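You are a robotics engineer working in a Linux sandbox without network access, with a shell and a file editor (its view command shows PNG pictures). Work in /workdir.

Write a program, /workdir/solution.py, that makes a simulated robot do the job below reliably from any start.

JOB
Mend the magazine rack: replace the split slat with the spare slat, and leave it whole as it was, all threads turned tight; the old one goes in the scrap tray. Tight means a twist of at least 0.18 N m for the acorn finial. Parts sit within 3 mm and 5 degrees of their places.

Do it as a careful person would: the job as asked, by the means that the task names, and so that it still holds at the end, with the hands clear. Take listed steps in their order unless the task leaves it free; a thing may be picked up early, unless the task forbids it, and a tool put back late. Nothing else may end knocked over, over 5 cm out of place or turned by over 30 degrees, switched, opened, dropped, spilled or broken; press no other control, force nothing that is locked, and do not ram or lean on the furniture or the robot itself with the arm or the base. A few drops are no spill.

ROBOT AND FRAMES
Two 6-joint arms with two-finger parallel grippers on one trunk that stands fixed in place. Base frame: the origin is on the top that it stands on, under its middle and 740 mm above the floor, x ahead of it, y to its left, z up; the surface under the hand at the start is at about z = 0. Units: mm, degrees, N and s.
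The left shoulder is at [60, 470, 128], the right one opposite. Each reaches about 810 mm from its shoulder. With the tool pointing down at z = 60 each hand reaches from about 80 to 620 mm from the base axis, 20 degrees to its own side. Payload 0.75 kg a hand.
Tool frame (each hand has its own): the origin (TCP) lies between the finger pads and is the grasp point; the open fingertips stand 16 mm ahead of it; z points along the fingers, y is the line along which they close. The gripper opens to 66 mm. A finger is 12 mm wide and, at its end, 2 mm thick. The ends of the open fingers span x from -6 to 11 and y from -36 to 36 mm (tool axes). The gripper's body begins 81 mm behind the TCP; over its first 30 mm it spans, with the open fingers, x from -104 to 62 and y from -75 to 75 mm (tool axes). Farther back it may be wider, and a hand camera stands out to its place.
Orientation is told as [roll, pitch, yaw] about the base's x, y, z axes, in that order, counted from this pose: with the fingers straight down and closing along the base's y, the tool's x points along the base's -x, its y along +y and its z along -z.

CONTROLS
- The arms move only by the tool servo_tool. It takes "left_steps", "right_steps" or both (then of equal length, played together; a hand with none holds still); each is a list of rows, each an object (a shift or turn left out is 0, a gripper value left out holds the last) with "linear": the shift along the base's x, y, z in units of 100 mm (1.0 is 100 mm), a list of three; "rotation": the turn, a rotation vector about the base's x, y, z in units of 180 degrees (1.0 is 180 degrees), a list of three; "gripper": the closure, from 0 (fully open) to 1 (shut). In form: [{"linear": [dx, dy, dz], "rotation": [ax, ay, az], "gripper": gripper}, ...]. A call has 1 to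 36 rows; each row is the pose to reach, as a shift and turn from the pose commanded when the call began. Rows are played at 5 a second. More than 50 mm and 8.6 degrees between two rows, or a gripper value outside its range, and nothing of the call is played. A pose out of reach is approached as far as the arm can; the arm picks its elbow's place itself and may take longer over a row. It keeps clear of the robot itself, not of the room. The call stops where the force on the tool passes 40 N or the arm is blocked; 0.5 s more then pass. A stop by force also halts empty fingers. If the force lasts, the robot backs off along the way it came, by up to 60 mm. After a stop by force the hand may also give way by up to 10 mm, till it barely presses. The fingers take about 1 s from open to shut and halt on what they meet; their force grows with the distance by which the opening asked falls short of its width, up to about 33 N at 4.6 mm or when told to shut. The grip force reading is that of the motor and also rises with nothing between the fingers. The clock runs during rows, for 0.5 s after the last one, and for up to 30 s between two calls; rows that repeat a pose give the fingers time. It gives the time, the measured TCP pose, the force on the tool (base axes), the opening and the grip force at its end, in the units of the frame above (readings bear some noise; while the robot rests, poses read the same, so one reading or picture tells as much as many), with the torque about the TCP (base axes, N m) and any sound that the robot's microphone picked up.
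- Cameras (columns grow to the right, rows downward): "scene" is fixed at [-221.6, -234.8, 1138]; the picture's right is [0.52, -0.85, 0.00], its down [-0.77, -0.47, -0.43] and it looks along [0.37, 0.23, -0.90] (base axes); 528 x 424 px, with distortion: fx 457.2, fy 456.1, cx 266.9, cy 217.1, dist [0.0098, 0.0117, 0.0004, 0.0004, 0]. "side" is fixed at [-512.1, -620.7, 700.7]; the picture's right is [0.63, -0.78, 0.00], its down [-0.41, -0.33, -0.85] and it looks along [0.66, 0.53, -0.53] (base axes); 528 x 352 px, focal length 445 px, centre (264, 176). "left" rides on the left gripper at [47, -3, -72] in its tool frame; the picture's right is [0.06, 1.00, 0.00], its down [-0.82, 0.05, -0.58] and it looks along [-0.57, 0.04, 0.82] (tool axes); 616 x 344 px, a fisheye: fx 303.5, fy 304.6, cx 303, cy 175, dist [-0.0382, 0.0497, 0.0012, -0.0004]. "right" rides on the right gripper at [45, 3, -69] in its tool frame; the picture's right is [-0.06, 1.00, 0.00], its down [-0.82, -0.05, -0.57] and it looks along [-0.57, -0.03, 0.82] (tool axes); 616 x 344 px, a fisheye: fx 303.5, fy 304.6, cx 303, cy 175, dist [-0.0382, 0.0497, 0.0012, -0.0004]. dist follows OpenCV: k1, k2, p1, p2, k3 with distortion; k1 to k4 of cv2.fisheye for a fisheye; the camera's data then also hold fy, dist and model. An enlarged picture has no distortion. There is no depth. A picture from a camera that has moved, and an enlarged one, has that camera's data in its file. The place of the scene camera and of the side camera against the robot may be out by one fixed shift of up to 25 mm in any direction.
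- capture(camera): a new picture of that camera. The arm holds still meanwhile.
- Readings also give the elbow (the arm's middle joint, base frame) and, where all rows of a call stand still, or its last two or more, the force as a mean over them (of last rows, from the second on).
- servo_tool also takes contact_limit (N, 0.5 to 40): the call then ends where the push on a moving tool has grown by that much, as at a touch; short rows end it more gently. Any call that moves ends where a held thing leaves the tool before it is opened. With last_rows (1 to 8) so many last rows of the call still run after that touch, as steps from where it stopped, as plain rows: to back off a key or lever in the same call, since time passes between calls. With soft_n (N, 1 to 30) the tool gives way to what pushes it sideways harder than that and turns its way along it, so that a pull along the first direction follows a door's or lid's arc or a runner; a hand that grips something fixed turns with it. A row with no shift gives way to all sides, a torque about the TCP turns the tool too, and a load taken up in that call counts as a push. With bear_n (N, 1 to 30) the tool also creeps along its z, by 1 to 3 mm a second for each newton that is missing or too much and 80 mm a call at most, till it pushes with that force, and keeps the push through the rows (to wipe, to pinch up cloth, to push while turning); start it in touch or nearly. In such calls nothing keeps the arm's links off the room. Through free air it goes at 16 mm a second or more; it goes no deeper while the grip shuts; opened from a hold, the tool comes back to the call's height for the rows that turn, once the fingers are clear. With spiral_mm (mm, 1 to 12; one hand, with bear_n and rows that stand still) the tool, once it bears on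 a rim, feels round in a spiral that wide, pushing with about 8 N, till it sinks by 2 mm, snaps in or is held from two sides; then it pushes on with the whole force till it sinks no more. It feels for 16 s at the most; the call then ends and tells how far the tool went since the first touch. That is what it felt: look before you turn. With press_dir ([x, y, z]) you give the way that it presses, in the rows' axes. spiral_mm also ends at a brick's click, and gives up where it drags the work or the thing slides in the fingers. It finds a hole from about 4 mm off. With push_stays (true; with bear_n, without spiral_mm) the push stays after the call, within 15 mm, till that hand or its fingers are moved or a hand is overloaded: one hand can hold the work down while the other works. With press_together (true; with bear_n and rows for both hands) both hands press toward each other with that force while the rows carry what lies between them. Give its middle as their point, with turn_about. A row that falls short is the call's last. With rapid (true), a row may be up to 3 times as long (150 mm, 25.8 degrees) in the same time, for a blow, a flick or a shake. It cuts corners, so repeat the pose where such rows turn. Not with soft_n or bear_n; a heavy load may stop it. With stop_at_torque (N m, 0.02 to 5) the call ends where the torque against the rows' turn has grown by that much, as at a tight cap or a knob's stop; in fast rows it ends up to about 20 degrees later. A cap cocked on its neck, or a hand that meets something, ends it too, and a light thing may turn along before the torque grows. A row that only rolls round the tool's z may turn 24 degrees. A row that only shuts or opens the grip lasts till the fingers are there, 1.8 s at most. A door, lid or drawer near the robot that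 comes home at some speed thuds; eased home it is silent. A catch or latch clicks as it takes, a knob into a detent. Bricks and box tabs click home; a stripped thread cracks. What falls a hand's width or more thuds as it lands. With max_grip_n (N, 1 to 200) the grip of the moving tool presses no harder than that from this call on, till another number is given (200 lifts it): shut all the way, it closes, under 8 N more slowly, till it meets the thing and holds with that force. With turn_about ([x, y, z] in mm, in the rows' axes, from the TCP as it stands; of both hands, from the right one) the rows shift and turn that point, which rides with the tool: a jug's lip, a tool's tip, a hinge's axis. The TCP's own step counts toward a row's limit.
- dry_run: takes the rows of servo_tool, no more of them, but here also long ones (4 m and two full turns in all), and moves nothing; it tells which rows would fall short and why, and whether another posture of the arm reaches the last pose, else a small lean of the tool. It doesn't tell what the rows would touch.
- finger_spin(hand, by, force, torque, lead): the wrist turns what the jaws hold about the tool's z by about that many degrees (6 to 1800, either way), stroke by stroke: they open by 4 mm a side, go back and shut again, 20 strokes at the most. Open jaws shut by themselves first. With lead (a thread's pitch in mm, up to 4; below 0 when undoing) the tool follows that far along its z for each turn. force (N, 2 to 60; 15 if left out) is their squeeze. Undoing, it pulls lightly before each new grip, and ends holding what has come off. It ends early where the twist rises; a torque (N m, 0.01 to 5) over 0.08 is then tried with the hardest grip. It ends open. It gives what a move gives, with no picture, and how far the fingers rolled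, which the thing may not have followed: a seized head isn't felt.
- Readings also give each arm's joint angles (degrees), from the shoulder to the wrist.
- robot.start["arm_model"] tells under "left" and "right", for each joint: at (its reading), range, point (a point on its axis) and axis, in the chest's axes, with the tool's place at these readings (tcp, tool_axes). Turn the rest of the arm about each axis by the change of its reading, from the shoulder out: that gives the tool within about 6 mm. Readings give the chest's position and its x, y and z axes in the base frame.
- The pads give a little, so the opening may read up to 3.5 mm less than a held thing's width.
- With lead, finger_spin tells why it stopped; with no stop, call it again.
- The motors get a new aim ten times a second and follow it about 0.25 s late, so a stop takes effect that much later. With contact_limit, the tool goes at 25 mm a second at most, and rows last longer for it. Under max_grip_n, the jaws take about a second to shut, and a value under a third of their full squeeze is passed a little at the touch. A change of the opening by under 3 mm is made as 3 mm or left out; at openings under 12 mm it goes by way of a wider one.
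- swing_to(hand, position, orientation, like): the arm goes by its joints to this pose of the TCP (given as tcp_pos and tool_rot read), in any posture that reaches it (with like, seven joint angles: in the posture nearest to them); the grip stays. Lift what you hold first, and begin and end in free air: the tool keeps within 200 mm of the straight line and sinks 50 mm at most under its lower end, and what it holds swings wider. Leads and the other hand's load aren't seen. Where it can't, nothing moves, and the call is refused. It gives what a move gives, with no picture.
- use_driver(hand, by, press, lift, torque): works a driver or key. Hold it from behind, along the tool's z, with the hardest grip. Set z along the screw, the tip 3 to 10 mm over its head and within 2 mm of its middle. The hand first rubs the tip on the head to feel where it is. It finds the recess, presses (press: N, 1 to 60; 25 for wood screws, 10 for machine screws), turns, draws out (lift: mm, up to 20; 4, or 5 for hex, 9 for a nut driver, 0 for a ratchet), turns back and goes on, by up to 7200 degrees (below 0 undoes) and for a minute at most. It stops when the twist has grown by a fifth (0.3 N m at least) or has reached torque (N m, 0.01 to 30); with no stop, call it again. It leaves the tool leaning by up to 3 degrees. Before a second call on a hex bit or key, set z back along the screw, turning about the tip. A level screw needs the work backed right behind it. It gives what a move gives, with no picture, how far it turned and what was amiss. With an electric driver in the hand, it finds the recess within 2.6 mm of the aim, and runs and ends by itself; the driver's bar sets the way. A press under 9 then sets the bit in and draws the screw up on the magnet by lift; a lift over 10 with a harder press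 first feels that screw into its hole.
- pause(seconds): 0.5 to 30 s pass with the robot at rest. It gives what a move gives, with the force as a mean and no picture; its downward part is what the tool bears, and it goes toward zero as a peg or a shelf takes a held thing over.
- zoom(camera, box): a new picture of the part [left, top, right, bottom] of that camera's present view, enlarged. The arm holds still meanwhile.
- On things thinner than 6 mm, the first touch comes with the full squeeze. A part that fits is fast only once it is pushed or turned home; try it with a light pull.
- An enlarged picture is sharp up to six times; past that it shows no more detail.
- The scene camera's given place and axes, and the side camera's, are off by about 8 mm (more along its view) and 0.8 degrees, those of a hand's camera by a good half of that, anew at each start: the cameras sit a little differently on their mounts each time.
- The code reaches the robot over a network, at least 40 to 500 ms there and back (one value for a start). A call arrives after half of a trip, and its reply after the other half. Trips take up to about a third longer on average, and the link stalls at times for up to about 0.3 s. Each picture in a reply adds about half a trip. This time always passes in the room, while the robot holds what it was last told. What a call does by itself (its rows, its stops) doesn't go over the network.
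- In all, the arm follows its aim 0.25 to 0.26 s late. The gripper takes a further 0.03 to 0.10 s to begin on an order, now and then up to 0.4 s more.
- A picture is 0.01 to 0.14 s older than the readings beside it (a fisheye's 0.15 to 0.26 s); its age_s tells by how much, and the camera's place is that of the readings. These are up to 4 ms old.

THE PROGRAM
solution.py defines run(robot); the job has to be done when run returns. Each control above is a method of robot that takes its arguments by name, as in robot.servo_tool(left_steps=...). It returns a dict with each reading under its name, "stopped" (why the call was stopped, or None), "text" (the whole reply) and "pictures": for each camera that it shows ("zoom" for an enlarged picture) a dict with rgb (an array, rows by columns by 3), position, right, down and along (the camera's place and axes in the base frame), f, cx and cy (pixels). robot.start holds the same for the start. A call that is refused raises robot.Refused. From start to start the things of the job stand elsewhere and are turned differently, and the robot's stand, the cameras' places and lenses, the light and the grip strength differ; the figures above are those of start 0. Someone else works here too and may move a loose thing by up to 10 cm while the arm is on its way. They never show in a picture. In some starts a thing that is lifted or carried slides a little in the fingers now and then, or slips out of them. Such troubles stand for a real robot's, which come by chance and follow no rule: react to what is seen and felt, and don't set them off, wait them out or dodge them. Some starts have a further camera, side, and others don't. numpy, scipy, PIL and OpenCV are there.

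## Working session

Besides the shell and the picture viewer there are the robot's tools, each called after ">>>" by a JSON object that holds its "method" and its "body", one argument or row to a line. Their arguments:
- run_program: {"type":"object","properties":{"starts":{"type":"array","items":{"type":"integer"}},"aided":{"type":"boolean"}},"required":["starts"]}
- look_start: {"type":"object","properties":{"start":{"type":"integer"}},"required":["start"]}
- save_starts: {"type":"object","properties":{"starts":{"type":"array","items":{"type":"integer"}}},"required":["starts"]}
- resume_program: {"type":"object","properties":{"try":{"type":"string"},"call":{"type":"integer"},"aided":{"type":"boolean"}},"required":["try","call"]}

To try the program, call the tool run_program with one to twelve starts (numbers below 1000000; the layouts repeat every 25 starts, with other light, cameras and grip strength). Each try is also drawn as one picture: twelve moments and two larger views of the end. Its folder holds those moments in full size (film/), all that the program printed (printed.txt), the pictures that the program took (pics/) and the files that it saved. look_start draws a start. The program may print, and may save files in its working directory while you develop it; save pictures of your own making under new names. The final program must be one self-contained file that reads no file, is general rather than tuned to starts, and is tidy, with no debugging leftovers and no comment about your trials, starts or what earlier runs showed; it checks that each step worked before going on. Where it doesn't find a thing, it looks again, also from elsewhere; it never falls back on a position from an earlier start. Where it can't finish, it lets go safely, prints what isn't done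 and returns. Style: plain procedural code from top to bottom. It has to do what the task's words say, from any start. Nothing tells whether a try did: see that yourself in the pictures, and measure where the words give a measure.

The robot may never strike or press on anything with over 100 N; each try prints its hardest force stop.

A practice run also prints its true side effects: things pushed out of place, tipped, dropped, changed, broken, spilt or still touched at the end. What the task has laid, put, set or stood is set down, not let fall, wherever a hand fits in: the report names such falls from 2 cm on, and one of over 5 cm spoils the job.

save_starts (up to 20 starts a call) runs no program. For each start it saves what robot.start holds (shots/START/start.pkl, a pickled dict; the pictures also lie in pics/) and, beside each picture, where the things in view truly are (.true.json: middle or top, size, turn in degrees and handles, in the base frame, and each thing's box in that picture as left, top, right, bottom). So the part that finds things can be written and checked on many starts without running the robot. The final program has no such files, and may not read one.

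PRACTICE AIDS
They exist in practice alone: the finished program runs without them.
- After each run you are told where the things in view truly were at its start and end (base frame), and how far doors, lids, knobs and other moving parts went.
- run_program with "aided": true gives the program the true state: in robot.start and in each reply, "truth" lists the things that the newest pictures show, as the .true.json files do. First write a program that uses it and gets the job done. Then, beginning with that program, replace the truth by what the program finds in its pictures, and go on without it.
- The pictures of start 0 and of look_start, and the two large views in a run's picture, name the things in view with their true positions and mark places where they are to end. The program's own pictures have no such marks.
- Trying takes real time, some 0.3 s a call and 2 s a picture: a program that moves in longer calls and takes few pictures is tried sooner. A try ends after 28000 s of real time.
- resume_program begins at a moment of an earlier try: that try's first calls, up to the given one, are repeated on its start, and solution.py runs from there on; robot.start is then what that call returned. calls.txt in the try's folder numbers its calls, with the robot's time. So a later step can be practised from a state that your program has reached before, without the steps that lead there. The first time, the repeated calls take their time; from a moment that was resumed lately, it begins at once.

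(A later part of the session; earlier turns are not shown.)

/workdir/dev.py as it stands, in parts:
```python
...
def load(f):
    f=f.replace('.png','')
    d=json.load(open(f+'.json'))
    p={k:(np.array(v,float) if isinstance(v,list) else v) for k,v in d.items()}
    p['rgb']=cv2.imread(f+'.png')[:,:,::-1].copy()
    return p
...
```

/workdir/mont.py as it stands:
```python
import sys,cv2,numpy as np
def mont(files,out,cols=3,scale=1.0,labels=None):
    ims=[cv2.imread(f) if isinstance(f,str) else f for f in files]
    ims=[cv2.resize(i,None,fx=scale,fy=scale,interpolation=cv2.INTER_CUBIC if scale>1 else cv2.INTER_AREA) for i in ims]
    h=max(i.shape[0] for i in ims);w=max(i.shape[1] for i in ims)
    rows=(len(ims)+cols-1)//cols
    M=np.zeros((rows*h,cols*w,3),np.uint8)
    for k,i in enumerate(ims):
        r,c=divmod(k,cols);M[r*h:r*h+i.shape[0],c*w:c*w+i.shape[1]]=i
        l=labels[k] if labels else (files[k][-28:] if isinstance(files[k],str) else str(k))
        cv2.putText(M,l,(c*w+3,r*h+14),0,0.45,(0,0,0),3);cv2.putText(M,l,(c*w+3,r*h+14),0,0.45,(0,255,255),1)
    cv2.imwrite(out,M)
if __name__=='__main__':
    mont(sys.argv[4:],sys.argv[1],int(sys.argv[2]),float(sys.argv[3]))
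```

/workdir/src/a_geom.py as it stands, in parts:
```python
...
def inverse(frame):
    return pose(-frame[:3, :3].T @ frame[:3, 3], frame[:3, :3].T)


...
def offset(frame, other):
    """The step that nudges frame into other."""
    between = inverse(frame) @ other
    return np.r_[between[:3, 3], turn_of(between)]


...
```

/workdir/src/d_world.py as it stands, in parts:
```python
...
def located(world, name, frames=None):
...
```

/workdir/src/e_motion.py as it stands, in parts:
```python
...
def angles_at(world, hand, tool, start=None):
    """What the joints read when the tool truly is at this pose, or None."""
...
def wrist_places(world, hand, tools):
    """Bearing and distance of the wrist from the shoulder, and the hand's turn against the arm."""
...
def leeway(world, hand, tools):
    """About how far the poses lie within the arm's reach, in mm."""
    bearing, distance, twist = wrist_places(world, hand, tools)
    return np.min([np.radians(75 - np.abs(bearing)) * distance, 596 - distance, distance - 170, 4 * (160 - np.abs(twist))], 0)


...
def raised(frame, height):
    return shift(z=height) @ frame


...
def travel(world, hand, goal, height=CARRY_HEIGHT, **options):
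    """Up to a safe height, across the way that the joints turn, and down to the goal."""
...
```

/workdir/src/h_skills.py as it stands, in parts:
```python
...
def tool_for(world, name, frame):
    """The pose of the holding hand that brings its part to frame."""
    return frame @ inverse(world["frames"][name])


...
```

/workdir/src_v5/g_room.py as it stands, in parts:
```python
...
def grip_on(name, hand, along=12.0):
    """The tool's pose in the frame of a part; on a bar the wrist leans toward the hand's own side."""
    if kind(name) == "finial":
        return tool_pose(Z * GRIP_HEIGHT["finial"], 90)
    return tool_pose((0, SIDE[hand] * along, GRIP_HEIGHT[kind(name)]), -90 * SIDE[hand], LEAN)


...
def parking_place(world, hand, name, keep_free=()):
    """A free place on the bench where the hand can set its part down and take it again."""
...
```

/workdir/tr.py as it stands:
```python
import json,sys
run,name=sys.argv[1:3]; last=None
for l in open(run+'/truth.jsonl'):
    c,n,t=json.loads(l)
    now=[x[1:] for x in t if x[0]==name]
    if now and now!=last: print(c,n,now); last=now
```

```bash
cd /workdir && sed -n 287,412p runs/028_start16/log.txt | grep -v "^  File\|^    \(~\|[a-z]\)" | sed 's/ sd \[.*\]//; s/ dq \[[^]]*\]//' | cut -c1-170; python3 tr.py runs/028_start16 "magazine rack" | sed -n 12,22p;  python3 tr.py runs/028_start16 "ash slat" | tail -22 | head -8
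```

```text
=== STEP 10 fit the spare slat call 313 clock 589.2
mv 600 r [ 143.3 -314.   110.4] err [-0.2  0.5  0.8] [ 0.2 -0.1  0.1] F [0.5, -0.1, 4.9] o 35.0  
  see 102 right camera f303 spare slat share 0.56 n 47 step [-0.39  2.05  0.1   0.03 -0.   -0.18] sur 0.4 
   there spare slat 0.0
mv 603 r [ 141.6 -315.1   55.4] err [1.  1.1 1. ] [ 0.2 -0.2 -0.2] F [0.7, 0.7, 5.2] o 35.0  
  see 103 right camera f303 spare slat share 0.57 n 58 step [ 0.14 -1.11  0.03  0.02  0.   -0.08] sur 0.4 
   there spare slat 2.0
mv 605 r [ 142.6 -314.9   20.4] err [-0.2  0.7  0.9] [ 0.1 -0.3 -0.4] F [1.0, 0.8, 4.8] o 35.0  
  see 104 right camera f303 spare slat share 0.53 n 60 step [-0.2   0.08 -0.14 -0.   -0.    0.04] sur 0.3 
   there spare slat 0.0
mv 609 r [ 142.2 -314.5   61. ] err [0.8 1.  1.1] [ 0.5 -0.4 -0. ] F [-0.8, 0.3, -7.2] o 10.9  
  see 105 right camera f303 spare slat share 0.60 n 56 step [-0.04  0.28 -1.61 -0.44  0.07  0.02] sur 0.9 
mv 627 r [ 200.  -264.9   91.6] err [-1.4  2.9  2. ] [-0.3 -0.1 -0.3] F [0.8, 1.5, 4.3] o 10.8  
  see 106 right camera f303 spare slat share 0.20 n 19 step [ 0.25 -0.2   0.82  2.07  0.08 -0.14] sur 1.4 REJECTED
  see 107 right camera f303 spare slat share 0.32 n 30 step [ 0.24  5.86  2.71  3.62  0.48 -0.11] sur 1.5 REJECTED
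mv 630 r [ 200.  -264.9   35.6] err [-2.3  1.6  0.3] [-0.1  0.1 -0.1] F [0.4, 2.8, 5.5] o 10.8  
mv 632 r [ 200.  -264.9   18.1] err [-0.4  1.5  2.6] [ 0.2  0.1 -0. ] F [-2.4, 0.1, 23.7] o 10.8  
mv 633 r [ 199.6 -263.5   20.7] err [ 0.2  0.2 -0. ] [ 0.1 -0.1  0. ] F [-3.5, -1.7, 17.4] o 10.8  
mv 636 r [ 199.7 -263.1   73.5] err [-0.5  0.7  0.8] [0.1 0.1 0.3] F [0.3, -0.5, -8.0] o 34.8  
  see 108 right camera f303 spare slat share 0.63 n 60 step [ 1.61  2.16  0.24  0.04 -0.   -1.04] sur 1.3 
   there spare slat 0.0
mv 642 r [ 199.2 -348.   110.4] err [0.1 2.8 1.4] [0.1 0.  0.5] F [0.3, 1.6, 4.8] o 34.8  
  see 109 right camera f303 spare slat share 0.57 n 36 step [ 0.54  1.25  0.    0.   -0.   -0.09] sur 0.2 
   there spare slat 0.0
mv 644 r [ 198.7 -349.2   55.4] err [-0.9  0.9  1. ] [-0.1 -0.2  0.1] F [1.3, 1.5, 3.9] o 34.8  
  see 110 right camera f303 spare slat share 0.60 n 49 step [-0.13  0.49 -0.03 -0.   -0.    0.07] sur 0.2 
   there spare slat 0.0
mv 647 r [ 198.8 -349.7   20.4] err [-1.3 -0.4 -1.3] [ 0.3 -0.1  0.5] F [0.0, 1.6, 5.3] o 34.8  
mv 648 r [ 198.8 -349.7   20.4] err [-1.5 -1.6 -0.8] [-0.2  0.3 -0. ] F [-4.7, -5.3, -1.4] o 34.8  
mv 649 r [ 198.8 -349.7   20.4] err [ 0.8  1.1 -0.8] [-0.3 -0.  -0.2] F [-3.6, -5.6, 0.3] o 34.8  
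  see 111 right camera f303 spare slat share 0.58 n 53 step [-0.07  1.03 -0.09 -0.03 -0.    0.01] sur 0.4 
   there spare slat 6.0
mv 653 r [ 200.5 -347.6   59.5] err [-1.  -0.1  1.3] [ 0.2 -0.1  0.2] F [-0.5, 1.1, -6.8] o 10.8  
  see 112 right camera f303 spare slat share 0.75 n 57 step [-0.12 -0.09 -1.45 -1.36 -0.22 -0.14] sur 1.2 
mv 660 l [257.6 211.7 250.5] err [-0.1  0.4  3.3] [-0.2 -0.1  0.1] F [5.8, -5.1, 3.5] o 65.8  
mv 670 r [195.7 -18.  261.1] err [-1.   0.8 -6.5] [-0.5  0.2 -0.1] F [4.8, 16.3, 6.1] o 10.8  
mv 671 r [195.7 -18.  261.1] err [-1.3 -0.  -4.2] [-0.5  0.   0.4] F [0.2, 1.7, -5.6] o 10.8  
mv 672 r [195.7 -18.  261.1] err [-0.1 -1.1 -0.3] [-0.1 -0.1  0.3] F [0.6, 2.9, -3.7] o 10.8  
  see 113 left camera f303 rack share 0.03 n 16 step [ 0.14 -0.2   0.1  -0.01 -0.    0.09] sur 0.3 REJECTED
  see 114 left camera f303 spare slat share 0.33 n 15 step [-0.03 -3.54  1.84  1.26  0.01 -0.01] sur 0.9 REJECTED
  see 115 left camera f785 rack share 0.04 n 16 step [ 1.12 -0.56  0.24 -0.03 -0.02  0.2 ] sur 0.9 REJECTED
  see 116 left camera f785 spare slat share 0.30 n 32 step [-0.47 -4.47  2.18  1.29  0.13 -0.12] sur 1.3 REJECTED
  see 117 left camera f303 rack share 0.03 n 16 step [ 0.08 -0.13  0.08 -0.01 -0.    0.04] sur 0.2 REJECTED
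  see 118 left camera f303 spare slat share 0.27 n 13 step [-0.03 -3.86 -2.86  3.72 -0.45  0.02] sur 0.5 REJECTED
  see 119 left camera f785 rack share 0.04 n 17 step [ 1.12 -0.55  0.22 -0.03 -0.03  0.22] sur 0.9 REJECTED
  see 120 left camera f785 spare slat share 0.22 n 25 step [ 0.13 -3.03  0.58  2.29 -0.3  -0.23] sur 0.4 REJECTED
  see 121 left camera f303 rack share 0.03 n 16 step [-0.03 -0.14  0.06 -0.01  0.    0.05] sur 0.2 REJECTED
  see 122 left camera f303 spare slat share 0.29 n 14 step [-0.09 -6.89 -2.89  3.62 -1.2   0.59] sur 0.6 REJECTED
  see 123 left camera f785 rack share 0.04 n 17 step [ 1.22 -0.62  0.26 -0.04 -0.02  0.2 ] sur 1.0 REJECTED
  see 124 left camera f785 spare slat share 0.27 n 29 step [-0.61 -5.39  3.26  1.42  0.16 -0.06] sur 0.5 REJECTED
  see 125 right camera f303 rack share 0.04 n 4 step [ 0.36  0.   -0.11 -0.01  0.   -0.13] sur 0.4 REJECTED
  see 126 right camera f303 spare slat share 0.62 n 43 step [ 0.06  0.33  1.    1.67  0.22 -0.22] sur 0.2 
  see 127 right camera f887 rack share 0.33 n 11 step [ 0.32 -0.33 -0.14 -0.02 -0.   -0.08] sur 0.4 REJECTED
  see 128 right camera f887 spare slat share 0.59 n 66 step [ 0.1   0.33  0.59  0.31 -0.17 -0.04] sur 0.5 
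mv 680 r [195.6 -18.4 221.6] err [ 1.1  0.1 -2.5] [-0.1 -0.   0.1] F [2.9, 11.7, 3.3] o 10.8  
mv 681 r [195.6 -18.4 221.6] err [ 0.3 -0.9 -1. ] [-0.3  0.1  0.1] F [-0.6, -1.9, -5.6] o 10.8  
mv 682 r [195.6 -18.4 221.6] err [-0.5  0.6  0.4] [-0.  -0.   0.1] F [1.3, 4.1, -2.3] o 10.8  
mv 684 r [195.6 -18.4 221.6] err [0.2 1.4 1. ] [ 0.4 -0.1 -0.1] F [4.0, 12.6, 4.2] o 10.8  
mv 685 r [195.6 -18.4 221.6] err [-0.1  0.4  0.2] [-0.   0.1 -0.1] F [3.4, 12.0, 0.9] o 10.8  
  see 129 left camera f303 rack share 0.03 n 15 step [-0.43 -0.45  0.13 -0.02  0.01  0.03] sur 0.4 REJECTED
  see 130 left camera f303 spare slat share 0.49 n 21 step [-0.08 -1.45  0.57 -0.07  0.69 -0.04] sur 0.8 
  see 131 left camera f1088 rack share 0.08 n 30 step [-2.94  1.57 -0.12  0.02  0.01  0.29] sur 1.9 REJECTED
  see 132 left camera f1088 spare slat share 0.39 n 53 step [ 0.18 -1.    0.17 -0.17 -0.36 -0.1 ] sur 1.4 
  see 133 right camera f303 rack share 0.05 n 6 step [ 0.47 -0.48 -0.08 -0.02 -0.01 -0.08] sur 0.4 REJECTED
  see 134 right camera f303 spare slat share 0.58 n 38 step [-0.04 -0.13 -0.36  0.13 -0.09  0.08] sur 0.6 
  see 135 right camera f1120 rack share 0.13 n 12 step [ 0.7  -1.09 -0.2  -0.03 -0.01 -0.18] sur 0.8 REJECTED
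  see 136 right camera f1120 spare slat share 0.56 n 55 step [-0.02  0.87 -0.24 -0.07 -0.09  0.07] sur 0.8 
HOVER [-0.23 -1.73  7.2   0.3  -1.74  6.12]
mv 689 r [195.7 -16.5 221.3] err [ 0.9 -1.  -1. ] [-0.2 -0.2  0.1] F [1.4, 0.2, 2.7] o 10.8  
mv 690 r [195.7 -16.5 221.3] err [ 0.9 -0.2 -1.8] [-0.4  0.   0.1] F [-2.9, -12.6, -5.7] o 10.8  
mv 691 r [195.7 -16.5 221.3] err [-0.2  0.4 -1.7] [-0.4  0.   0.1] F [2.0, 4.7, -1.5] o 10.8  
mv 692 r [195.7 -16.5 221.3] err [-1.   1.4 -1. ] [0.  0.2 0.1] F [4.5, 12.6, 2.6] o 10.8  
mv 693 r [195.7 -16.5 221.3] err [ 0.4 -0.6 -0.2] [-0.1 -0.2 -0.2] F [4.5, 14.1, 1.9] o 10.8  
  see 137 left camera f303 rack share 0.03 n 15 step [-1.01  0.1   0.05 -0.    0.02 -0.15] sur 0.5 REJECTED
  see 138 left camera f303 spare slat share 0.49 n 21 step [-0.17  0.08  0.07 -0.06  0.04 -0.  ] sur 0.3 
  see 139 left camera f1096 rack share 0.08 n 30 step [-2.91  1.83 -0.13  0.02  0.01  0.3 ] sur 1.7 REJECTED
  see 140 left camera f1096 spare slat share 0.40 n 55 step [ 0.2  -0.05 -0.01  0.09 -0.05 -0.02] sur 0.6 
  see 141 right camera f303 rack share 0.03 n 3 step [ 0.4  -0.71 -0.1  -0.02  0.   -0.1 ] sur 0.4 REJECTED
  see 142 right camera f303 spare slat share 0.59 n 40 step [-0.03 -0.06 -0.34  0.07 -0.07  0.06] sur 0.5 
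  see 143 right camera f1125 rack share 0.12 n 11 step [ 0.45 -1.63 -0.23 -0.04  0.   -0.16] sur 0.9 REJECTED
  see 144 right camera f1125 spare slat share 0.57 n 55 step [-0.03  0.71 -0.05 -0.03 -0.12  0.04] sur 0.6 
HOVER [ 0.11 -0.41  5.93  0.88 -0.41  5.56]
mv 703 r [196.2 -17.2 203.4] err [-0.1 -1.6  2.4] [-0.2  0.1 -0.2] F [-0.7, -0.6, 2.5] o 10.8  
  see 145 left camera f303 rack share 0.04 n 18 step [-2.04  0.86  0.05 -0.    0.01  0.45] sur 1.1 REJECTED
  see 146 left camera f303 spare slat share 0.51 n 16 step [-0.06 -0.02 -0.03  0.03  0.04 -0.  ] sur 0.1 
  see 147 left camera f1259 rack share 0.04 n 16 step [-1.66  0.86  0.01 -0.01 -0.02  0.65] sur 1.2 REJECTED
  see 148 left camera f1259 spare slat share 0.45 n 51 step [ 0.08  0.01  0.1   0.04 -0.08 -0.06] sur 0.3 
  see 149 right camera f303 rack share 0.04 n 4 step [ 0.48  0.96  0.13  0.02  0.   -0.05] sur 0.5 REJECTED
  see 150 right camera f303 spare slat share 0.59 n 39 step [-0.02 -0.15 -0.27  0.   -0.05  0.07] sur 0.4 
  see 151 right camera f1299 rack share 0.11 n 17 step [ 0.48  1.43  0.1   0.01 -0.   -0.07] sur 0.7 REJECTED
  see 152 right camera f1299 spare slat share 0.54 n 48 step [ 0.06  0.78 -0.32 -0.17 -0.07 -0.01] sur 0.7 
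DOWN [ -0.25  -1.96  -9.17   1.3   -1.97 -10.2 ]
mv 711 r [195.9 -16.9 110.7] err [ 0.3  0.4 -3.9] [-0.2  0.2 -0.1] F [0.4, 0.8, 4.0] o 10.8  
  see 153 left camera f303 rack share 0.03 n 12 step [ 0.53 -0.49 -0.02  0.   -0.    0.25] sur 0.4 REJECTED
  see 154 left camera f303 spare slat share 0.51 n 3 step [-0.01 -0.    0.01  0.03 -0.    0.01] sur 0.0 REJECTED
  see 155 right camera f303 rack share 0.04 n 3 step [ 0.9   0.12 -0.01 -0.   -0.   -0.25] sur 0.4 REJECTED
  see 156 right camera f303 spare slat share 0.62 n 41 step [-0.04  0.04 -0.04 -0.04 -0.06  0.04] sur 0.2 
HOME [ 0.07  0.39 -6.    0.56  0.39 -6.99]
mv 713 r [196.3 -16.5 106.7] err [-0.6 -0.2 -0.8] [-0.1  0.   0. ] F [-0.5, -0.9, 3.3] o 10.8  
mv 716 r [195.8 -16.9 160. ] err [-0.   1.1 -4.1] [-0.6  0.1  0.6] F [0.7, 1.0, -6.9] o 34.8  
  see 157 right camera f303 rack share 0.07 n 16 step [ 2.62  0.24  0.04  0.   -0.01 -0.21] sur 0.9 REJECTED
  see 158 right camera f303 rack share 0.08 n 17 step [ 2.59  0.26  0.   -0.   -0.   -0.27] sur 0.4 REJECTED
  see 159 right camera f303 rack share 0.12 n 26 step [  2.49 -15.83  -0.11  -0.01  -0.    -0.27] sur 0.9 REJECTED
Traceback (most recent call last):
RuntimeError: the rack is not where it was

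mv 724 l [250. 400. 340.] err [-2.4  3.2  2.8] [-0.4 -0.5  0.1] F [2.2, -0.4, -1.1] o 65.8  
mv 730 r [ 250. -400.  340.] err [-4.4  1.3  3.9] [ 0.3 -0.8  0.1] F [6.1, 2.4, 5.7] o 58.8  
mv 735 l [257.8 211.7 310.5] err [ 2.6  1.8 -2.5] [0.2 0.1 0.4] F [-5.0, 4.4, -4.5] o 65.8  
  see 160 left camera f303 rack share 0.06 n 30 step [  3.49 -36.29   0.19  -0.03   0.01  -0.43] sur 1.9 REJECTED
  see 161 left camera f303 rack share 0.06 n 31 step [  4.34 -18.53   0.16  -0.02   0.01   0.39] sur 1.0 REJECTED
  see 162 left camera f303 rack share 0.06 n 29 step [  2.44 -42.31  -0.18   0.02  -0.01  -0.61] sur 1.6 REJECTED
  see 163 scene camera f369 leaflet share 0.01 n 0 step [ 0.02  0.06 -0.01 -0.    0.    0.  ] sur 0.0 REJECTED
  see 164 scene camera f369 rack share 0.45 n 123 step [-0.3  -4.57 -0.64  0.11 -0.07 -0.42] sur 0.6 
   place rack [ 310.86 -204.05] 41.56889197294905 0.0 0.6858847211208499
PLAN -30.030497 right [(array([310.86,  12.  ]), np.float64(0.0)), (array([198.,  12.]), np.float64(0.0))]
79 37 [[[261.0, -10.0, 125.0], -90.0, 0]]
106 42 [[[261.0, -9.0, 125.0], -90.0, 0]]
116 47 [[[260.0, -8.0, 125.0], -91.0, 0]]
119 47 [[[262.0, -8.0, 125.0], -91.0, 0]]
120 47 [[[262.0, -6.0, 125.0], -91.0, 0]]
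171 62 [[[262.0, -7.0, 125.0], -90.0, 0]]
172 62 [[[262.0, -9.0, 125.0], -91.0, 0]]
180 62 [[[263.0, -9.0, 125.0], -91.0, 0]]
189 67 [[[262.0, -9.0, 125.0], -90.0, 0]]
190 67 [[[263.0, -10.0, 125.0], -90.0, 0]]
193 67 [[[262.0, -10.0, 125.0], -90.0, 0]]
415 167 [[[316.0, -154.0, 56.0], -60.0, 0], [[316.0, -154.0, 81.0], -59.0, 0], [[304.0, 377.0, 12.0], 0.0, 0], [[397.0, 148.0, 12.0], -90.0, 0], [[376.0, 426.0, 12.0], 0.0, 0]]
416 167 [[[313.0, -134.0, 56.0], -63.0, 0], [[313.0, -134.0, 81.0], -63.0, 0], [[304.0, 377.0, 12.0], 0.0, 0], [[397.0, 148.0, 12.0], -90.0, 0], [[376.0, 426.0, 12.0], 0.0, 0]]
417 167 [[[313.0, -121.0, 56.0], -65.0, 0], [[313.0, -121.0, 81.0], -65.0, 0], [[304.0, 377.0, 12.0], 0.0, 0], [[398.0, 148.0, 12.0], -90.0, 0], [[376.0, 426.0, 12.0], 0.0, 0]]
418 167 [[[313.0, -105.0, 56.0], -68.0, 0], [[313.0, -105.0, 81.0], -68.0, 0], [[304.0, 377.0, 12.0], 0.0, 0], [[403.0, 150.0, 12.0], -87.0, 0], [[376.0, 426.0, 12.0], 0.0, 0]]
419 167 [[[314.0, -90.0, 56.0], -71.0, 0], [[314.0, -90.0, 81.0], -71.0, 0], [[304.0, 377.0, 12.0], 0.0, 0], [[408.0, 151.0, 12.0], -84.0, 0], [[376.0, 426.0, 12.0], 0.0, 0]]
420 167 [[[314.0, -79.0, 56.0], -74.0, 0], [[314.0, -79.0, 81.0], -74.0, 0], [[304.0, 377.0, 12.0], 0.0, 0], [[411.0, 151.0, 12.0], -83.0, 0], [[376.0, 426.0, 12.0], 0.0, 0]]
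421 167 [[[315.0, -60.0, 56.0], -77.0, 0], [[315.0, -60.0, 81.0], -77.0, 0], [[304.0, 377.0, 12.0], 0.0, 0], [[418.0, 153.0, 12.0], -79.0, 0], [[376.0, 426.0, 12.0], 0.0, 0]]
424 167 [[[298.0, -65.0, 56.0], -82.0, 0], [[298.0, -65.0, 81.0], -82.0, 0], [[304.0, 377.0, 12.0], 0.0, 0], [[418.0, 153.0, 12.0], -79.0, 0], [[376.0, 426.0, 12.0], 0.0, 0]]
```

```bash
cd /workdir && sed -n 390,625p runs/028_start10/log.txt | grep -v "^  File\|^    \(~\|[a-z]\)" | sed 's/ sd \[.*\]//' | grep -v "rack share" | cut -c1-190 | head -90; python3 tr.py runs/028_start10 "spare slat" | head -60 | tr '\n' ';'
```

```text
=== STEP 10 fit the spare slat call 363 clock 739.9
mv 749 r [ 181.4 -344.5  110.4] err [-0.7  2.1  2.3] [ 0.1 -0.1  0.1] dq [ 0.6 -0.2 -0.4  0.1  0.3  0.5] F [1.0, 1.5, 4.1] o 35.0  
  see 122 right camera f303 spare slat share 0.57 n 44 step [-0.45  1.07  0.04  0.01  0.    0.07] sur 0.2 
   there spare slat 0.0
mv 751 r [ 180.4 -344.7   55.4] err [0.3 1.5 0.4] [ 0.1  0.1 -0.1] dq [ 0.1  0.2 -0.2  0.2  0.1  0.1] F [0.3, 1.2, 4.9] o 35.0  
  see 123 right camera f303 spare slat share 0.63 n 62 step [ 0.3  -0.12  0.17  0.    0.01 -0.08] sur 0.4 
   there spare slat 0.0
mv 754 r [ 180.5 -344.5   20.4] err [-0.5  0.9  1.1] [ 0.1 -0.1 -0.1] dq [ 0.2 -0.3  0.   0.1  0.1  0.2] F [1.4, 0.1, 4.9] o 35.0  
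  see 124 right camera f303 spare slat share 0.55 n 63 step [-0.4   0.14  0.06 -0.04  0.    0.  ] sur 0.4 
   there spare slat 4.0
mv 758 r [ 179.7 -343.8   61.1] err [0.3 0.7 2.8] [ 0.3 -0.3  0.3] dq [ 0.1 -0.5 -0.2  0.   0.4 -0.2] F [0.9, -0.4, -7.0] o 10.8  
  see 125 right camera f303 spare slat share 0.69 n 66 step [-0.26  0.22 -0.46 -0.14  0.06  0.17] sur 0.8 
mv 763 r [ 221.5 -336.    91.3] err [-0.1  0.6  0.1] [-0.1  0.   0.2] dq [ 0.2  0.1 -0.1 -0.1  0.1  0. ] F [0.4, 0.4, 3.5] o 10.8  
  see 126 right camera f303 spare slat share 0.65 n 107 step [-0.04 -0.12  0.19  0.02 -0.22 -0.06] sur 0.5 
mv 766 r [ 221.4 -336.    35.2] err [0.5 1.3 0.5] [-0.  -0.1  0.2] dq [ 0.3  0.1 -0.2 -0.1  0.1  0.1] F [0.4, 0.9, 3.8] o 10.8  
mv 768 r [ 221.4 -336.    17.7] err [0.5 1.3 3.4] [ 0.2 -0.1  0.2] dq [ 0.1 -0.5 -0.3  0.1  0.7 -0.1] F [1.2, -0.6, 25.1] o 10.8  
mv 769 r [ 221.9 -334.7   21.1] err [0.  0.2 0.1] [ 0.1 -0.   0.1] dq [-0.  -0.   0.   0.1 -0.  -0.1] F [-1.9, -1.5, 10.4] o 10.8  
mv 772 r [ 221.5 -334.8   75.2] err [0.8 1.3 1.3] [ 0.   0.2 -0. ] dq [ 0.1  0.2 -0.5  0.1  0.4  0.1] F [1.2, -0.1, -6.9] o 34.8  
  see 127 right camera f303 spare slat share 0.64 n 57 step [ 0.57  0.26  0.05 -0.   -0.   -0.59] sur 0.6 
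   there spare slat 0.0
mv 778 r [ 174.4 -334.5  110.4] err [-0.6  0.5  1.2] [0.  0.1 0.3] dq [ 0.2 -0.1 -0.2  0.1  0.3 -0.1] F [0.8, 0.1, 4.2] o 34.8  
  see 128 right camera f303 spare slat share 0.60 n 41 step [-0.05 -0.44 -0.01 -0.    0.    0.06] sur 0.1 
   there spare slat 0.0
mv 780 r [ 174.8 -334.5   55.4] err [-0.5 -0.1 -0.7] [0.  0.2 0.1] dq [-0.   0.2  0.1  0.1 -0.  -0.3] F [-0.1, 1.1, 4.6] o 34.8  
  see 129 right camera f303 spare slat share 0.66 n 57 step [-0.2  -0.04 -0.04 -0.01 -0.    0.  ] sur 0.2 
   there spare slat 0.0
mv 782 r [ 174.8 -334.7   20.4] err [-0.5  0.5  0.5] [ 0.1 -0.   0.3] dq [ 0.2 -0.1 -0.   0.   0.1 -0.1] F [1.1, 0.4, 4.3] o 34.8  
  see 130 right camera f303 spare slat share 0.63 n 58 step [ 0.37  0.55 -0.06 -0.02  0.   -0.09] sur 0.4 
   there spare slat -6.0
mv 786 r [ 173.9 -334.5   60.4] err [1.1 1.5 0.9] [0.1 0.1 0.2] dq [ 0.   0.2 -0.4  0.1  0.2 -0.2] F [-0.8, 0.5, -7.0] o 10.8  
  see 131 right camera f303 spare slat share 0.71 n 57 step [ 0.3  -0.72 -1.67  1.21  0.59 -0.05] sur 1.5 
mv 794 l [282.1 182.5 250.6] err [-1.2 -0.1  1.5] [-0.2 -0.1 -0.1] dq [ 0.1 -0.3  0.1  0.1 -0.   0. ] F [6.8, -6.6, 4.6] o 65.7  
mv 800 r [188.2 -41.9 262.8] err [ 0.5  2.  -4.6] [-0.6 -0.1  0.2] dq [ 0.1  0.7 -0.1 -0.2 -0.1 -0.1] F [3.3, 10.8, 4.9] o 10.8  
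mv 801 r [188.2 -41.9 262.8] err [-0.7  0.2 -1.1] [ 0.1  0.1 -0. ] dq [ 0.  -0.1  0.3  0.1 -0.3  0.1] F [3.6, 14.5, 3.8] o 10.8  
  see 133 left camera f303 spare slat share 0.35 n 16 step [-0.07 -3.26  1.63 -1.48  0.02 -0.08] sur 1.0 
  see 135 left camera f749 spare slat share 0.30 n 34 step [-0.53 -0.38 -0.13  0.18  0.03 -0.24] sur 1.2 REJECTED
  see 137 left camera f303 spare slat share 0.33 n 15 step [-0.09  0.43  0.19 -0.06  0.07 -0.25] sur 0.3 REJECTED
  see 139 left camera f753 spare slat share 0.28 n 32 step [ 0.32 -2.42  0.6  -0.44  0.07  0.56] sur 0.7 REJECTED
  see 141 left camera f303 spare slat share 0.35 n 16 step [ 0.16 -3.08  0.48 -0.66  0.11  0.58] sur 0.3 REJECTED
  see 143 left camera f753 spare slat share 0.27 n 31 step [ 0.36 -2.62  0.61 -0.45  0.14  0.54] sur 0.4 REJECTED
  see 145 right camera f303 spare slat share 0.56 n 42 step [ 0.03 29.76  1.11  0.97  0.19 -0.47] sur 1.0 
  see 147 right camera f937 spare slat share 0.52 n 73 step [ 0.21  7.04 -0.91 -0.33 -0.13 -0.12] sur 0.8 
mv 810 r [183.6 -75.5 222.3] err [-0.1  0.1  1.1] [ 0.5 -0.2 -0. ] dq [ 0.  -0.3  0.3 -0.1 -0.4  0. ] F [1.1, 4.8, 5.7] o 10.8  
mv 811 r [183.6 -75.5 222.3] err [ 0.1  0.4 -3.5] [-0.3  0.1  0.1] dq [ 0.   0.3  0.2 -0.  -0.2 -0.1] F [-1.7, -9.3, -2.9] o 10.8  
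mv 812 r [183.6 -75.5 222.3] err [-0.5 -0.3 -1.2] [-0.1  0.1  0.1] dq [ 0.   0.   0.2  0.  -0.1 -0. ] F [0.3, 3.5, -4.3] o 10.8  
mv 814 r [183.6 -75.5 222.3] err [-0.1 -0.1  0.3] [-0.  0. -0.] dq [-0.  -0.  -0.   0.   0.1  0. ] F [0.7, 1.3, -6.5] o 10.8  
  see 149 left camera f303 spare slat share 0.02 n 0 step [ 0.    0.01  0.01 -0.05 -0.01 -0.  ] sur 0.0 REJECTED
  see 151 left camera f1057 spare slat share 0.02 n 3 step [ 0.03 -2.56  0.3   0.5   0.47  0.01] sur 0.7 REJECTED
  see 153 left camera f303 spare slat share 0.04 n 1 step [-0.08 -0.39  0.66  0.61  0.21 -0.03] sur 0.3 REJECTED
  see 155 left camera f1057 spare slat share 0.03 n 3 step [ 0.01 -1.28  0.39  0.75  0.19 -0.02] sur 0.4 REJECTED
  see 157 left camera f303 spare slat share 0.31 n 15 step [  0.38  -2.    -9.44 -11.8   -0.9   -0.53] sur 2.1 REJECTED
  see 159 left camera f1057 spare slat share 0.05 n 6 step [ 0.11 -0.54 -6.31 -7.44  0.14 -0.16] sur 1.3 REJECTED
  see 161 right camera f303 spare slat share 0.40 n 29 step [ 0.32 -0.66 -3.22  2.5   1.01 -0.83] sur 1.1 
  see 163 right camera f1381 spare slat share 0.26 n 28 step [ 0.4   0.42  0.19  0.47 -2.1  -0.03] sur 0.9 REJECTED
HOVER [-1.69 -0.44 -1.82  2.16 -0.71  9.5 ]
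mv 820 r [184.1 -74.5 227.8] err [ 0.1  0.6 -1.3] [-0.2  0.   0.1] dq [ 0.   0.2 -0.1 -0.   0.  -0.1] F [-2.2, -6.9, -3.6] o 10.8  
mv 822 r [184.1 -74.5 227.8] err [-0.4 -0.3  1.1] [-0.  -0.2  0.2] dq [ 0.1 -0.1 -0.1 -0.2  0.1 -0. ] F [3.5, 11.6, 3.0] o 10.8  
mv 823 r [184.1 -74.5 227.8] err [ 0.4  0.9 -1.3] [-0.  -0.1 -0.2] dq [ 0.1  0.2  0.  -0.2 -0.2  0.3] F [0.9, 0.0, 4.4] o 10.8  
mv 824 r [184.1 -74.5 227.8] err [ 0.  -0.2 -1.7] [-0.2  0.2  0.3] dq [-0.1  0.2  0.1  0.2  0.1 -0.4] F [2.1, 5.1, -0.3] o 10.8  
mv 825 r [184.1 -74.5 227.8] err [0.5 0.1 0.3] [ 0.1 -0.2 -0.3] dq [ 0.  -0.   0.  -0.2 -0.1  0.3] F [2.3, 6.2, -0.5] o 10.8  
  see 165 left camera f303 spare slat share 0.02 n 1 step [-0.01  0.38 -0.   -0.2   0.11 -0.01] sur 0.1 REJECTED
  see 167 left camera f1058 spare slat share 0.02 n 2 step [ 0.05  0.33 -0.17 -0.18 -0.09 -0.01] sur 0.2 REJECTED
  see 169 left camera f303 spare slat share 0.03 n 1 step [ 0.02  1.04 -0.31 -0.3  -0.09 -0.  ] sur 0.2 REJECTED
  see 171 left camera f1058 spare slat share 0.02 n 2 step [-0.15 -3.03  1.95 -0.35  0.55 -0.03] sur 0.7 REJECTED
  see 173 left camera f303 spare slat share 0.36 n 18 step [  0.34  -3.52  -7.08 -12.47  -1.39  -0.65] sur 2.0 
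  see 175 left camera f1058 spare slat share 0.30 n 46 step [-0.05  0.57  0.29  0.48 -0.07 -0.36] sur 0.6 REJECTED
  see 177 right camera f303 spare slat share 0.64 n 37 step [ 0.   -3.97  1.34 -2.35 -0.24  1.12] sur 1.3 
  see 179 right camera f1402 spare slat share 0.57 n 35 step [ 0.06 -0.63 -0.58 -0.83  0.22  0.04] sur 1.0 
HOVER [  0.76  -3.85  33.72   0.99 -12.25 -31.81]
mv 832 r [184.6 -69.8 221.3] err [ 0.6 -0.5  2.7] [ 0.2 -0.2  0.1] dq [-0.1 -0.3 -0.2 -0.   0.2 -0.2] F [3.4, 9.2, 5.2] o 10.8  
mv 834 r [184.6 -69.8 221.3] err [-0.2  0.3 -3.6] [-0.2  0.2  0.1] dq [-0.   0.3  0.3  0.2 -0.4 -0.2] F [-1.2, -2.3, 1.4] o 10.8  
mv 835 r [184.6 -69.8 221.3] err [-0.5  0.5 -1.6] [-0.3  0.1  0. ] dq [ 0.1  0.3 -0.1 -0.   0.1  0.1] F [0.8, 1.2, -5.5] o 10.8  
mv 836 r [184.6 -69.8 221.3] err [0.2 0.8 1.7] [ 0.5 -0.2  0.1] dq [ 0.  -0.2  0.  -0.  -0.4 -0.1] F [3.4, 7.7, 0.3] o 10.8  
mv 837 r [184.6 -69.8 221.3] err [ 0.2  0.5 -1.3] [-0.  -0.1  0. ] dq [ 0.   0.1  0.1 -0.1 -0.3 -0. ] F [0.3, 0.2, 1.9] o 10.8  
  see 181 left camera f303 spare slat share 0.02 n 0 step [ 0.01  0.03 -0.03 -0.01 -0.   -0.  ] sur 0.0 REJECTED
  see 183 left camera f1073 spare slat share 0.01 n 1 step [-0.04  0.52 -0.12 -0.09  0.11  0.01] sur 0.3 REJECTED
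  see 185 left camera f303 spare slat share 0.02 n 1 step [-0.01 -0.01  0.18 -0.21  0.01 -0.  ] sur 0.1 REJECTED
  see 187 left camera f1073 spare slat share 0.05 n 7 step [ 0.04  0.91 -0.55  1.23 -0.46  0.1 ] sur 0.6 REJECTED
  see 189 left camera f303 spare slat share 0.42 n 21 step [  0.17  -0.17 -10.12 -12.54   0.19  -0.35] sur 2.2 
  see 191 left camera f1073 spare slat share 0.38 n 54 step [ 0.16  1.43 -0.05  0.47  0.22 -0.1 ] sur 0.7 
  see 193 right camera f303 spare slat share 0.25 n 16 step [ 0.48 -1.2   1.15 -1.26  0.14  0.66] sur 1.3 REJECTED
  see 195 right camera f1425 spare slat share 0.10 n 8 step [-0.09 -0.61  0.18 -0.51 -0.19  0.16] sur 0.5 REJECTED
HOVER [ -0.96   4.31  20.36   1.47  -1.21 -32.9 ]
mv 844 r [184.3 -73.3 220.7] err [-1.3  0.2  5.1] [ 0.6 -0.2  0.1] dq [ 0.2 -0.4 -0.2 -0.1  0.1  0.2] F [3.3, 7.8, 5.2] o 10.8  
mv 845 r [184.3 -73.3 220.7] err [-0.9  0.1  5.4] [ 0.9 -0.1 -0.1] dq [ 0.1 -0.6 -0.   0.1 -0.2  0.1] F [-1.7, -3.1, 13.7] o 10.8  
mv 846 r [184.3 -73.3 220.7] err [-0.3 -0.1  5.2] [ 0.9  0.  -0.3] dq [-0.  -0.6 -0.   0.3 -0.2  0.2] F [-5.3, -10.6, 16.9] o 10.8  
mv 848 r [184.3 -73.3 220.7] err [-0.2 -0.1  5. ] [ 0.8 -0.1 -0.3] dq [ 0.1 -0.6 -0.1 -0.1 -0.2  0.4] F [-3.2, -8.0, 21.4] o 10.8  
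mv 849 r [184.3 -73.3 220.7] err [-0.3  0.1  4.5] [ 0.3 -0.   0. ] dq [ 0.  -0.3 -0.5  0.   0.4  0.1] F [-4.1, -9.1, 16.7] o 10.8  
  see 197 left camera f303 spare slat share 0.03 n 1 step [-0.04  0.03 -0.13  0.02 -0.01  0.01] sur 0.1 REJECTED
  see 199 left camera f1016 spare slat share 0.06 n 8 step [-0.16 -0.39 -0.34 -0.83 -0.11  0.25] sur 1.0 REJECTED
1 0 [[[116.0, -340.0, 12.0], -4.0, 0]];372 124 [[[116.0, -339.0, 55.0], -4.0, 0]];374 125 [[[158.0, -337.0, 83.0], 0.0, 0]];375 125 [[[158.0, -336.0, 83.0], 0.0, 0]];376 126 [[[158.0, -336.0, 27.0], 0.0, 0]];377 126 [[[158.0, -335.0, 12.0], 0.0, 0]];390 130 [[[159.0, -334.0, 54.0], 0.0, 0]];392 131 [[[160.0, -334.0, 54.0], 0.0, 0]];393 131 [[[160.0, -333.0, 55.0], 0.0, 0]];394 131 [[[196.0, -22.0, 250.0], -99.0, 2]];395 131 [[[196.0, -23.0, 254.0], -99.0, 1]];397 133 [[[196.0, -24.0, 254.0], -99.0, 1]];402 143 [[[195.0, -24.0, 254.0], -99.0, 1]];404 147 [[[191.0, -56.0, 213.0], -98.0, 10]];405 147 [[[192.0, -56.0, 207.0], -99.0, 13]];406 147 [[[191.0, -57.0, 209.0], -98.0, 13]];407 147 [[[191.0, -56.0, 211.0], -99.0, 13]];410 151 [[[191.0, -56.0, 212.0], -99.0, 13]];414 159 [[[191.0, -56.0, 213.0], -99.0, 13]];416 163 [[[192.0, -55.0, 213.0], -98.0, 16]];417 163 [[[191.0, -56.0, 216.0], -98.0, 16]];418 163 [[[192.0, -55.0, 213.0], -98.0, 16]];419 163 [[[192.0, -56.0, 213.0], -98.0, 16]];420 163 [[[193.0, -56.0, 215.0], -98.0, 16]];421 163 [[[192.0, -56.0, 215.0], -98.0, 16]];425 171 [[[192.0, -56.0, 216.0], -98.0, 16]];427 175 [[[192.0, -56.0, 216.0], -98.0, 15]];429 179 [[[193.0, -49.0, 214.0], -98.0, 11]];430 179 [[[192.0, -48.0, 206.0], -97.0, 15]];431 179 [[[192.0, -48.0, 208.0], -97.0, 15]];432 179 [[[193.0, -47.0, 212.0], -98.0, 14]];433 179 [[[193.0, -47.0, 208.0], -97.0, 15]];434 179 [[[193.0, -48.0, 208.0], -97.0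, 15]];439 189 [[[193.0, -48.0, 207.0], -97.0, 15]];440 191 [[[192.0, -48.0, 207.0], -97.0, 15]];442 195 [[[191.0, -49.0, 218.0], -97.0, 8]];443 195 [[[191.0, -49.0, 219.0], -97.0, 8]];444 195 [[[192.0, -49.0, 219.0], -97.0, 8]];445 195 [[[192.0, -49.0, 218.0], -97.0, 8]];446 195 [[[192.0, -49.0, 218.0], -97.0, 9]];447 195 [[[192.0, -49.0, 217.0], -97.0, 9]];455 211 [[[195.0, -44.0, 224.0], -98.0, 5]];464 227 [[[194.0, -45.0, 244.0], -98.0, 5]];468 233 [[[194.0, -45.0, 245.0], -98.0, 5]];472 241 [[[194.0, -45.0, 246.0], -98.0, 5]];473 243 [[[193.0, -50.0, 218.0], -97.0, 8]];474 243 [[[192.0, -49.0, 219.0], -97.0, 8]];475 243 [[[193.0, -49.0, 218.0], -97.0, 8]];476 243 [[[192.0, -49.0, 218.0], -97.0, 8]];478 243 [[[192.0, -49.0, 218.0], -97.0, 9]];485 257 [[[193.0, -49.0, 218.0], -97.0, 9]];486 259 [[[194.0, -45.0, 224.0], -98.0, 5]];488 261 [[[195.0, -45.0, 224.0], -98.0, 5]];489 263 [[[195.0, -45.0, 225.0], -98.0, 5]];495 275 [[[197.0, -39.0, 282.0], -98.0, 1]];496 275 [[[198.0, -40.0, 279.0], -98.0, 1]];497 275 [[[198.0, -41.0, 275.0], -98.0, 1]];498 275 [[[198.0, -41.0, 273.0], -98.0, 1]];503 283 [[[200.0, -22.0, 242.0], -98.0, 3]];504 283 [[[199.0, -22.0, 236.0], -98.0, 3]];
```

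```bash
cd /workdir && python3 mont.py v/m.png 2 1 runs/028_start10/fit133.jpg runs/028_start10/fit145.jpg runs/028_start10/fit135.jpg runs/028_start10/fit147.jpg
```

```text
(no output)
```

View /workdir/v/m.png

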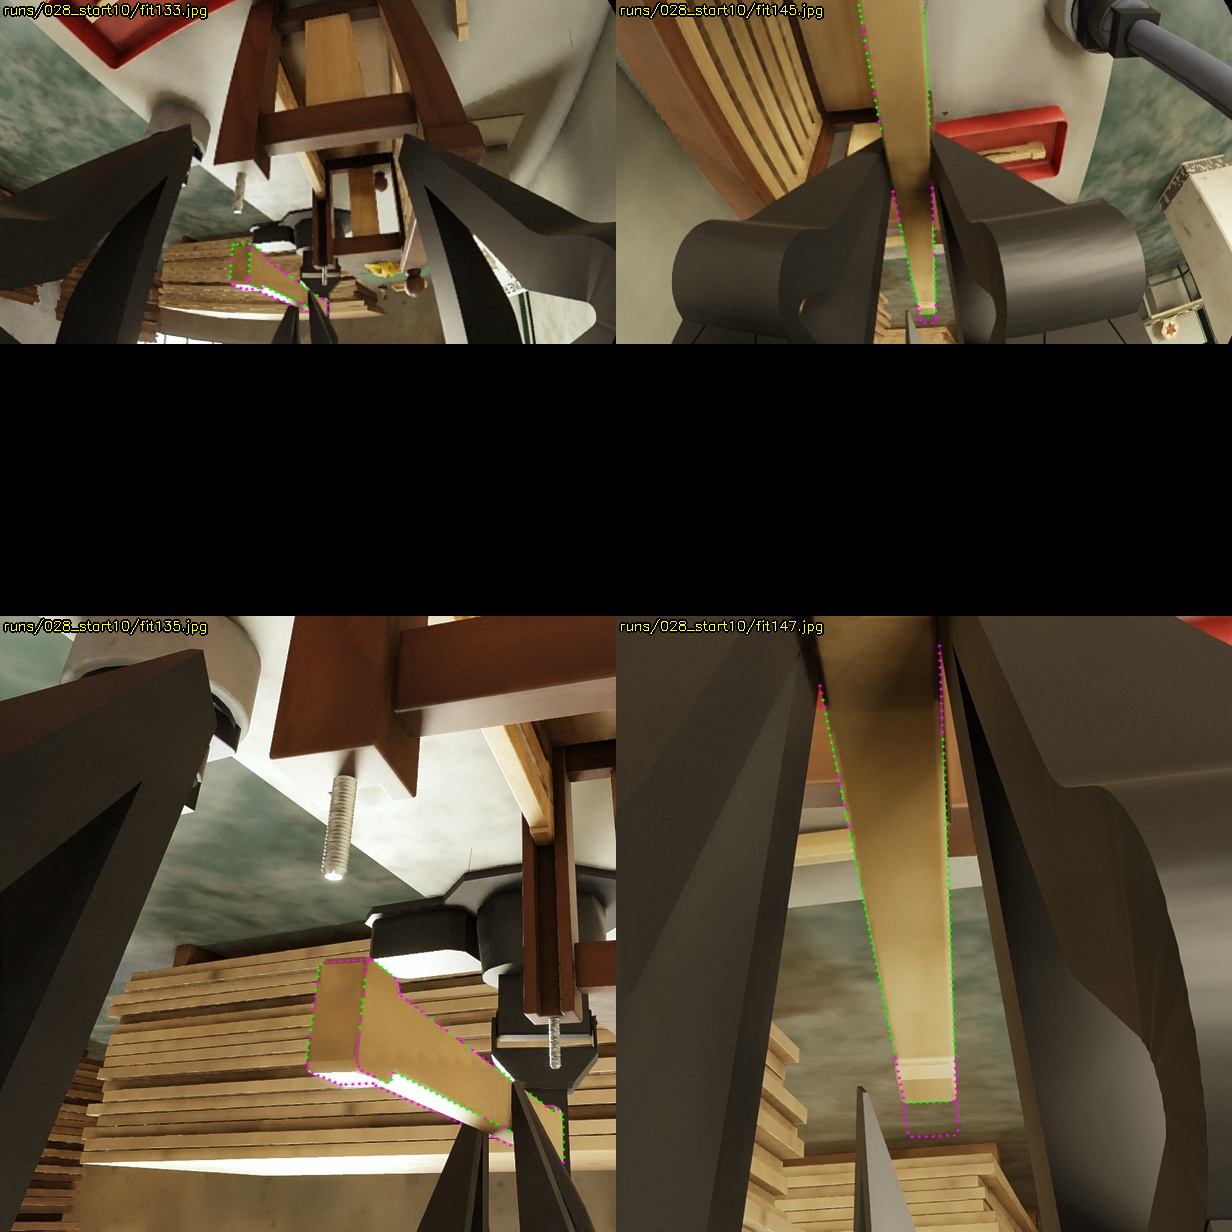

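```bash
cd /workdir
python3 - <<'E'
import pickle,numpy as np,devrun,glob
G=devrun.G; globals().update({k:v for k,v in G.items() if not k.startswith('__')})
w=pickle.load(open('runs/028_start10/step10.pkl','rb'))
h,n='right','spare slat'
print(offset(inverse(grip_on(n,h)),w['frames'][n]), w['angles'][h], w['frames']['right joints'])
f=parking_place(w,h,n); print(f)
for z in (0,70,200,270):
    t=tool_for(w,n,raised(f,z)); print(z,t[:3,3],angles_at(w,h,t),leeway(w,h,t),wrist_places(w,h,t))
print(located(w,'leaflet')[:3,3])
E
grep -n "^mv" runs/028_start10/log.txt | tail -8 | cut -c1-200
```

```text
[ -2.12   6.4  -10.1  -32.55   0.44  -1.33] [ 22.53 -25.12  91.11  -3.73 112.23 -18.36] [-0.97 -0.45 -0.25  3.37  0.48 -1.12]
[[   0.    -1.     0.   140. ]
 [   1.     0.     0.  -324. ]
 [   0.     0.     1.    12.4]
 [   0.     0.     0.     1. ]]
0 [ 165.21 -321.45   17.79] [  31.41   14.6   132.48   18.74   77.14 -163.38] 37.94984492147387 (np.float64(30.623909518039927), np.float64(294.77885445918207), np.float64(150.51253876963153))
70 [ 165.21 -321.45   87.79] [  31.5     3.15  129.45   18.26   90.57 -157.92] 37.94984492147387 (np.float64(30.623909518039927), np.float64(308.6509390004091), np.float64(150.51253876963153))
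200 [ 165.21 -321.45  217.79] [  31.65   -9.45  115.47   20.86  115.08 -147.23] 37.94984492147387 (np.float64(30.623909518039927), np.float64(369.88001789097683), np.float64(150.51253876963153))
270 [ 165.21 -321.45  287.79] [  31.73  -11.47  103.94   24.6   127.22 -140.16] 37.94984492147387 (np.float64(30.623909518039927), np.float64(416.1514829297091), np.float64(150.51253876963153))
[ 312.72 -356.2     0.02]
826:mv 1006 l [281.1 182.  310.6] err [ 0.8  0.6 -1.7] [0.1 0.2 0.3] dq [-0.1  0.1  0.3 -0.  -0.1  0.1] F [-6.6, 6.9, -6.0] o 65.7  
851:mv 1012 l [250. 400. 340.] err [-2.4  0.8  3.4] [-0.5 -0.9 -0. ] dq [-0.2 -0.8 -0.1  0.2 -0.1 -0.1] F [5.0, -2.1, 4.8] o 65.7  
852:mv 1017 l [281.1 182.  310.6] err [ 0.2  0.8 -0.7] [0.3 0.3 0.6] dq [-0.1 -0.   0.1 -0.1  0.   0.6] F [-6.7, 6.3, -5.4] o 65.7  
877:mv 1023 l [250. 400. 340.] err [-1.9 -0.7  3.7] [-0.3 -0.9 -0.1] dq [ 0.4 -0.6 -0.3 -0.  -0.   0.3] F [6.5, -1.5, 6.9] o 65.7  
878:mv 1028 l [281.1 182.  310.6] err [ 1.4 -0.9 -0.6] [0.1 0.2 0.3] dq [-0.1  0.4 -0.3  0.1  0.   0.3] F [-4.9, 3.4, -3.8] o 65.7  
903:mv 1034 l [250. 400. 340.] err [-1.7  0.5  2.4] [-0.5 -0.9  0.2] dq [-0.2 -0.7  0.   0.2 -0.3  0.1] F [6.9, -2.4, 6.3] o 65.7  
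904:mv 1039 l [281.1 182.  310.6] err [ 1.6  0.5 -1.1] [0.2 0.4 0.2] dq [-0.2  0.3 -0.2  0.1  0.3  0.1] F [-3.7, 5.0, -3.0] o 65.7  
932:mv 1046 l [250. 400. 340.] err [-2.9  0.4  2.7] [-0.3 -0.9 -0. ] dq [ 0.2 -0.9  0.1 -0.1 -0.2  0.2] F [6.0, -3.0, 5.4] o 65.7  
```

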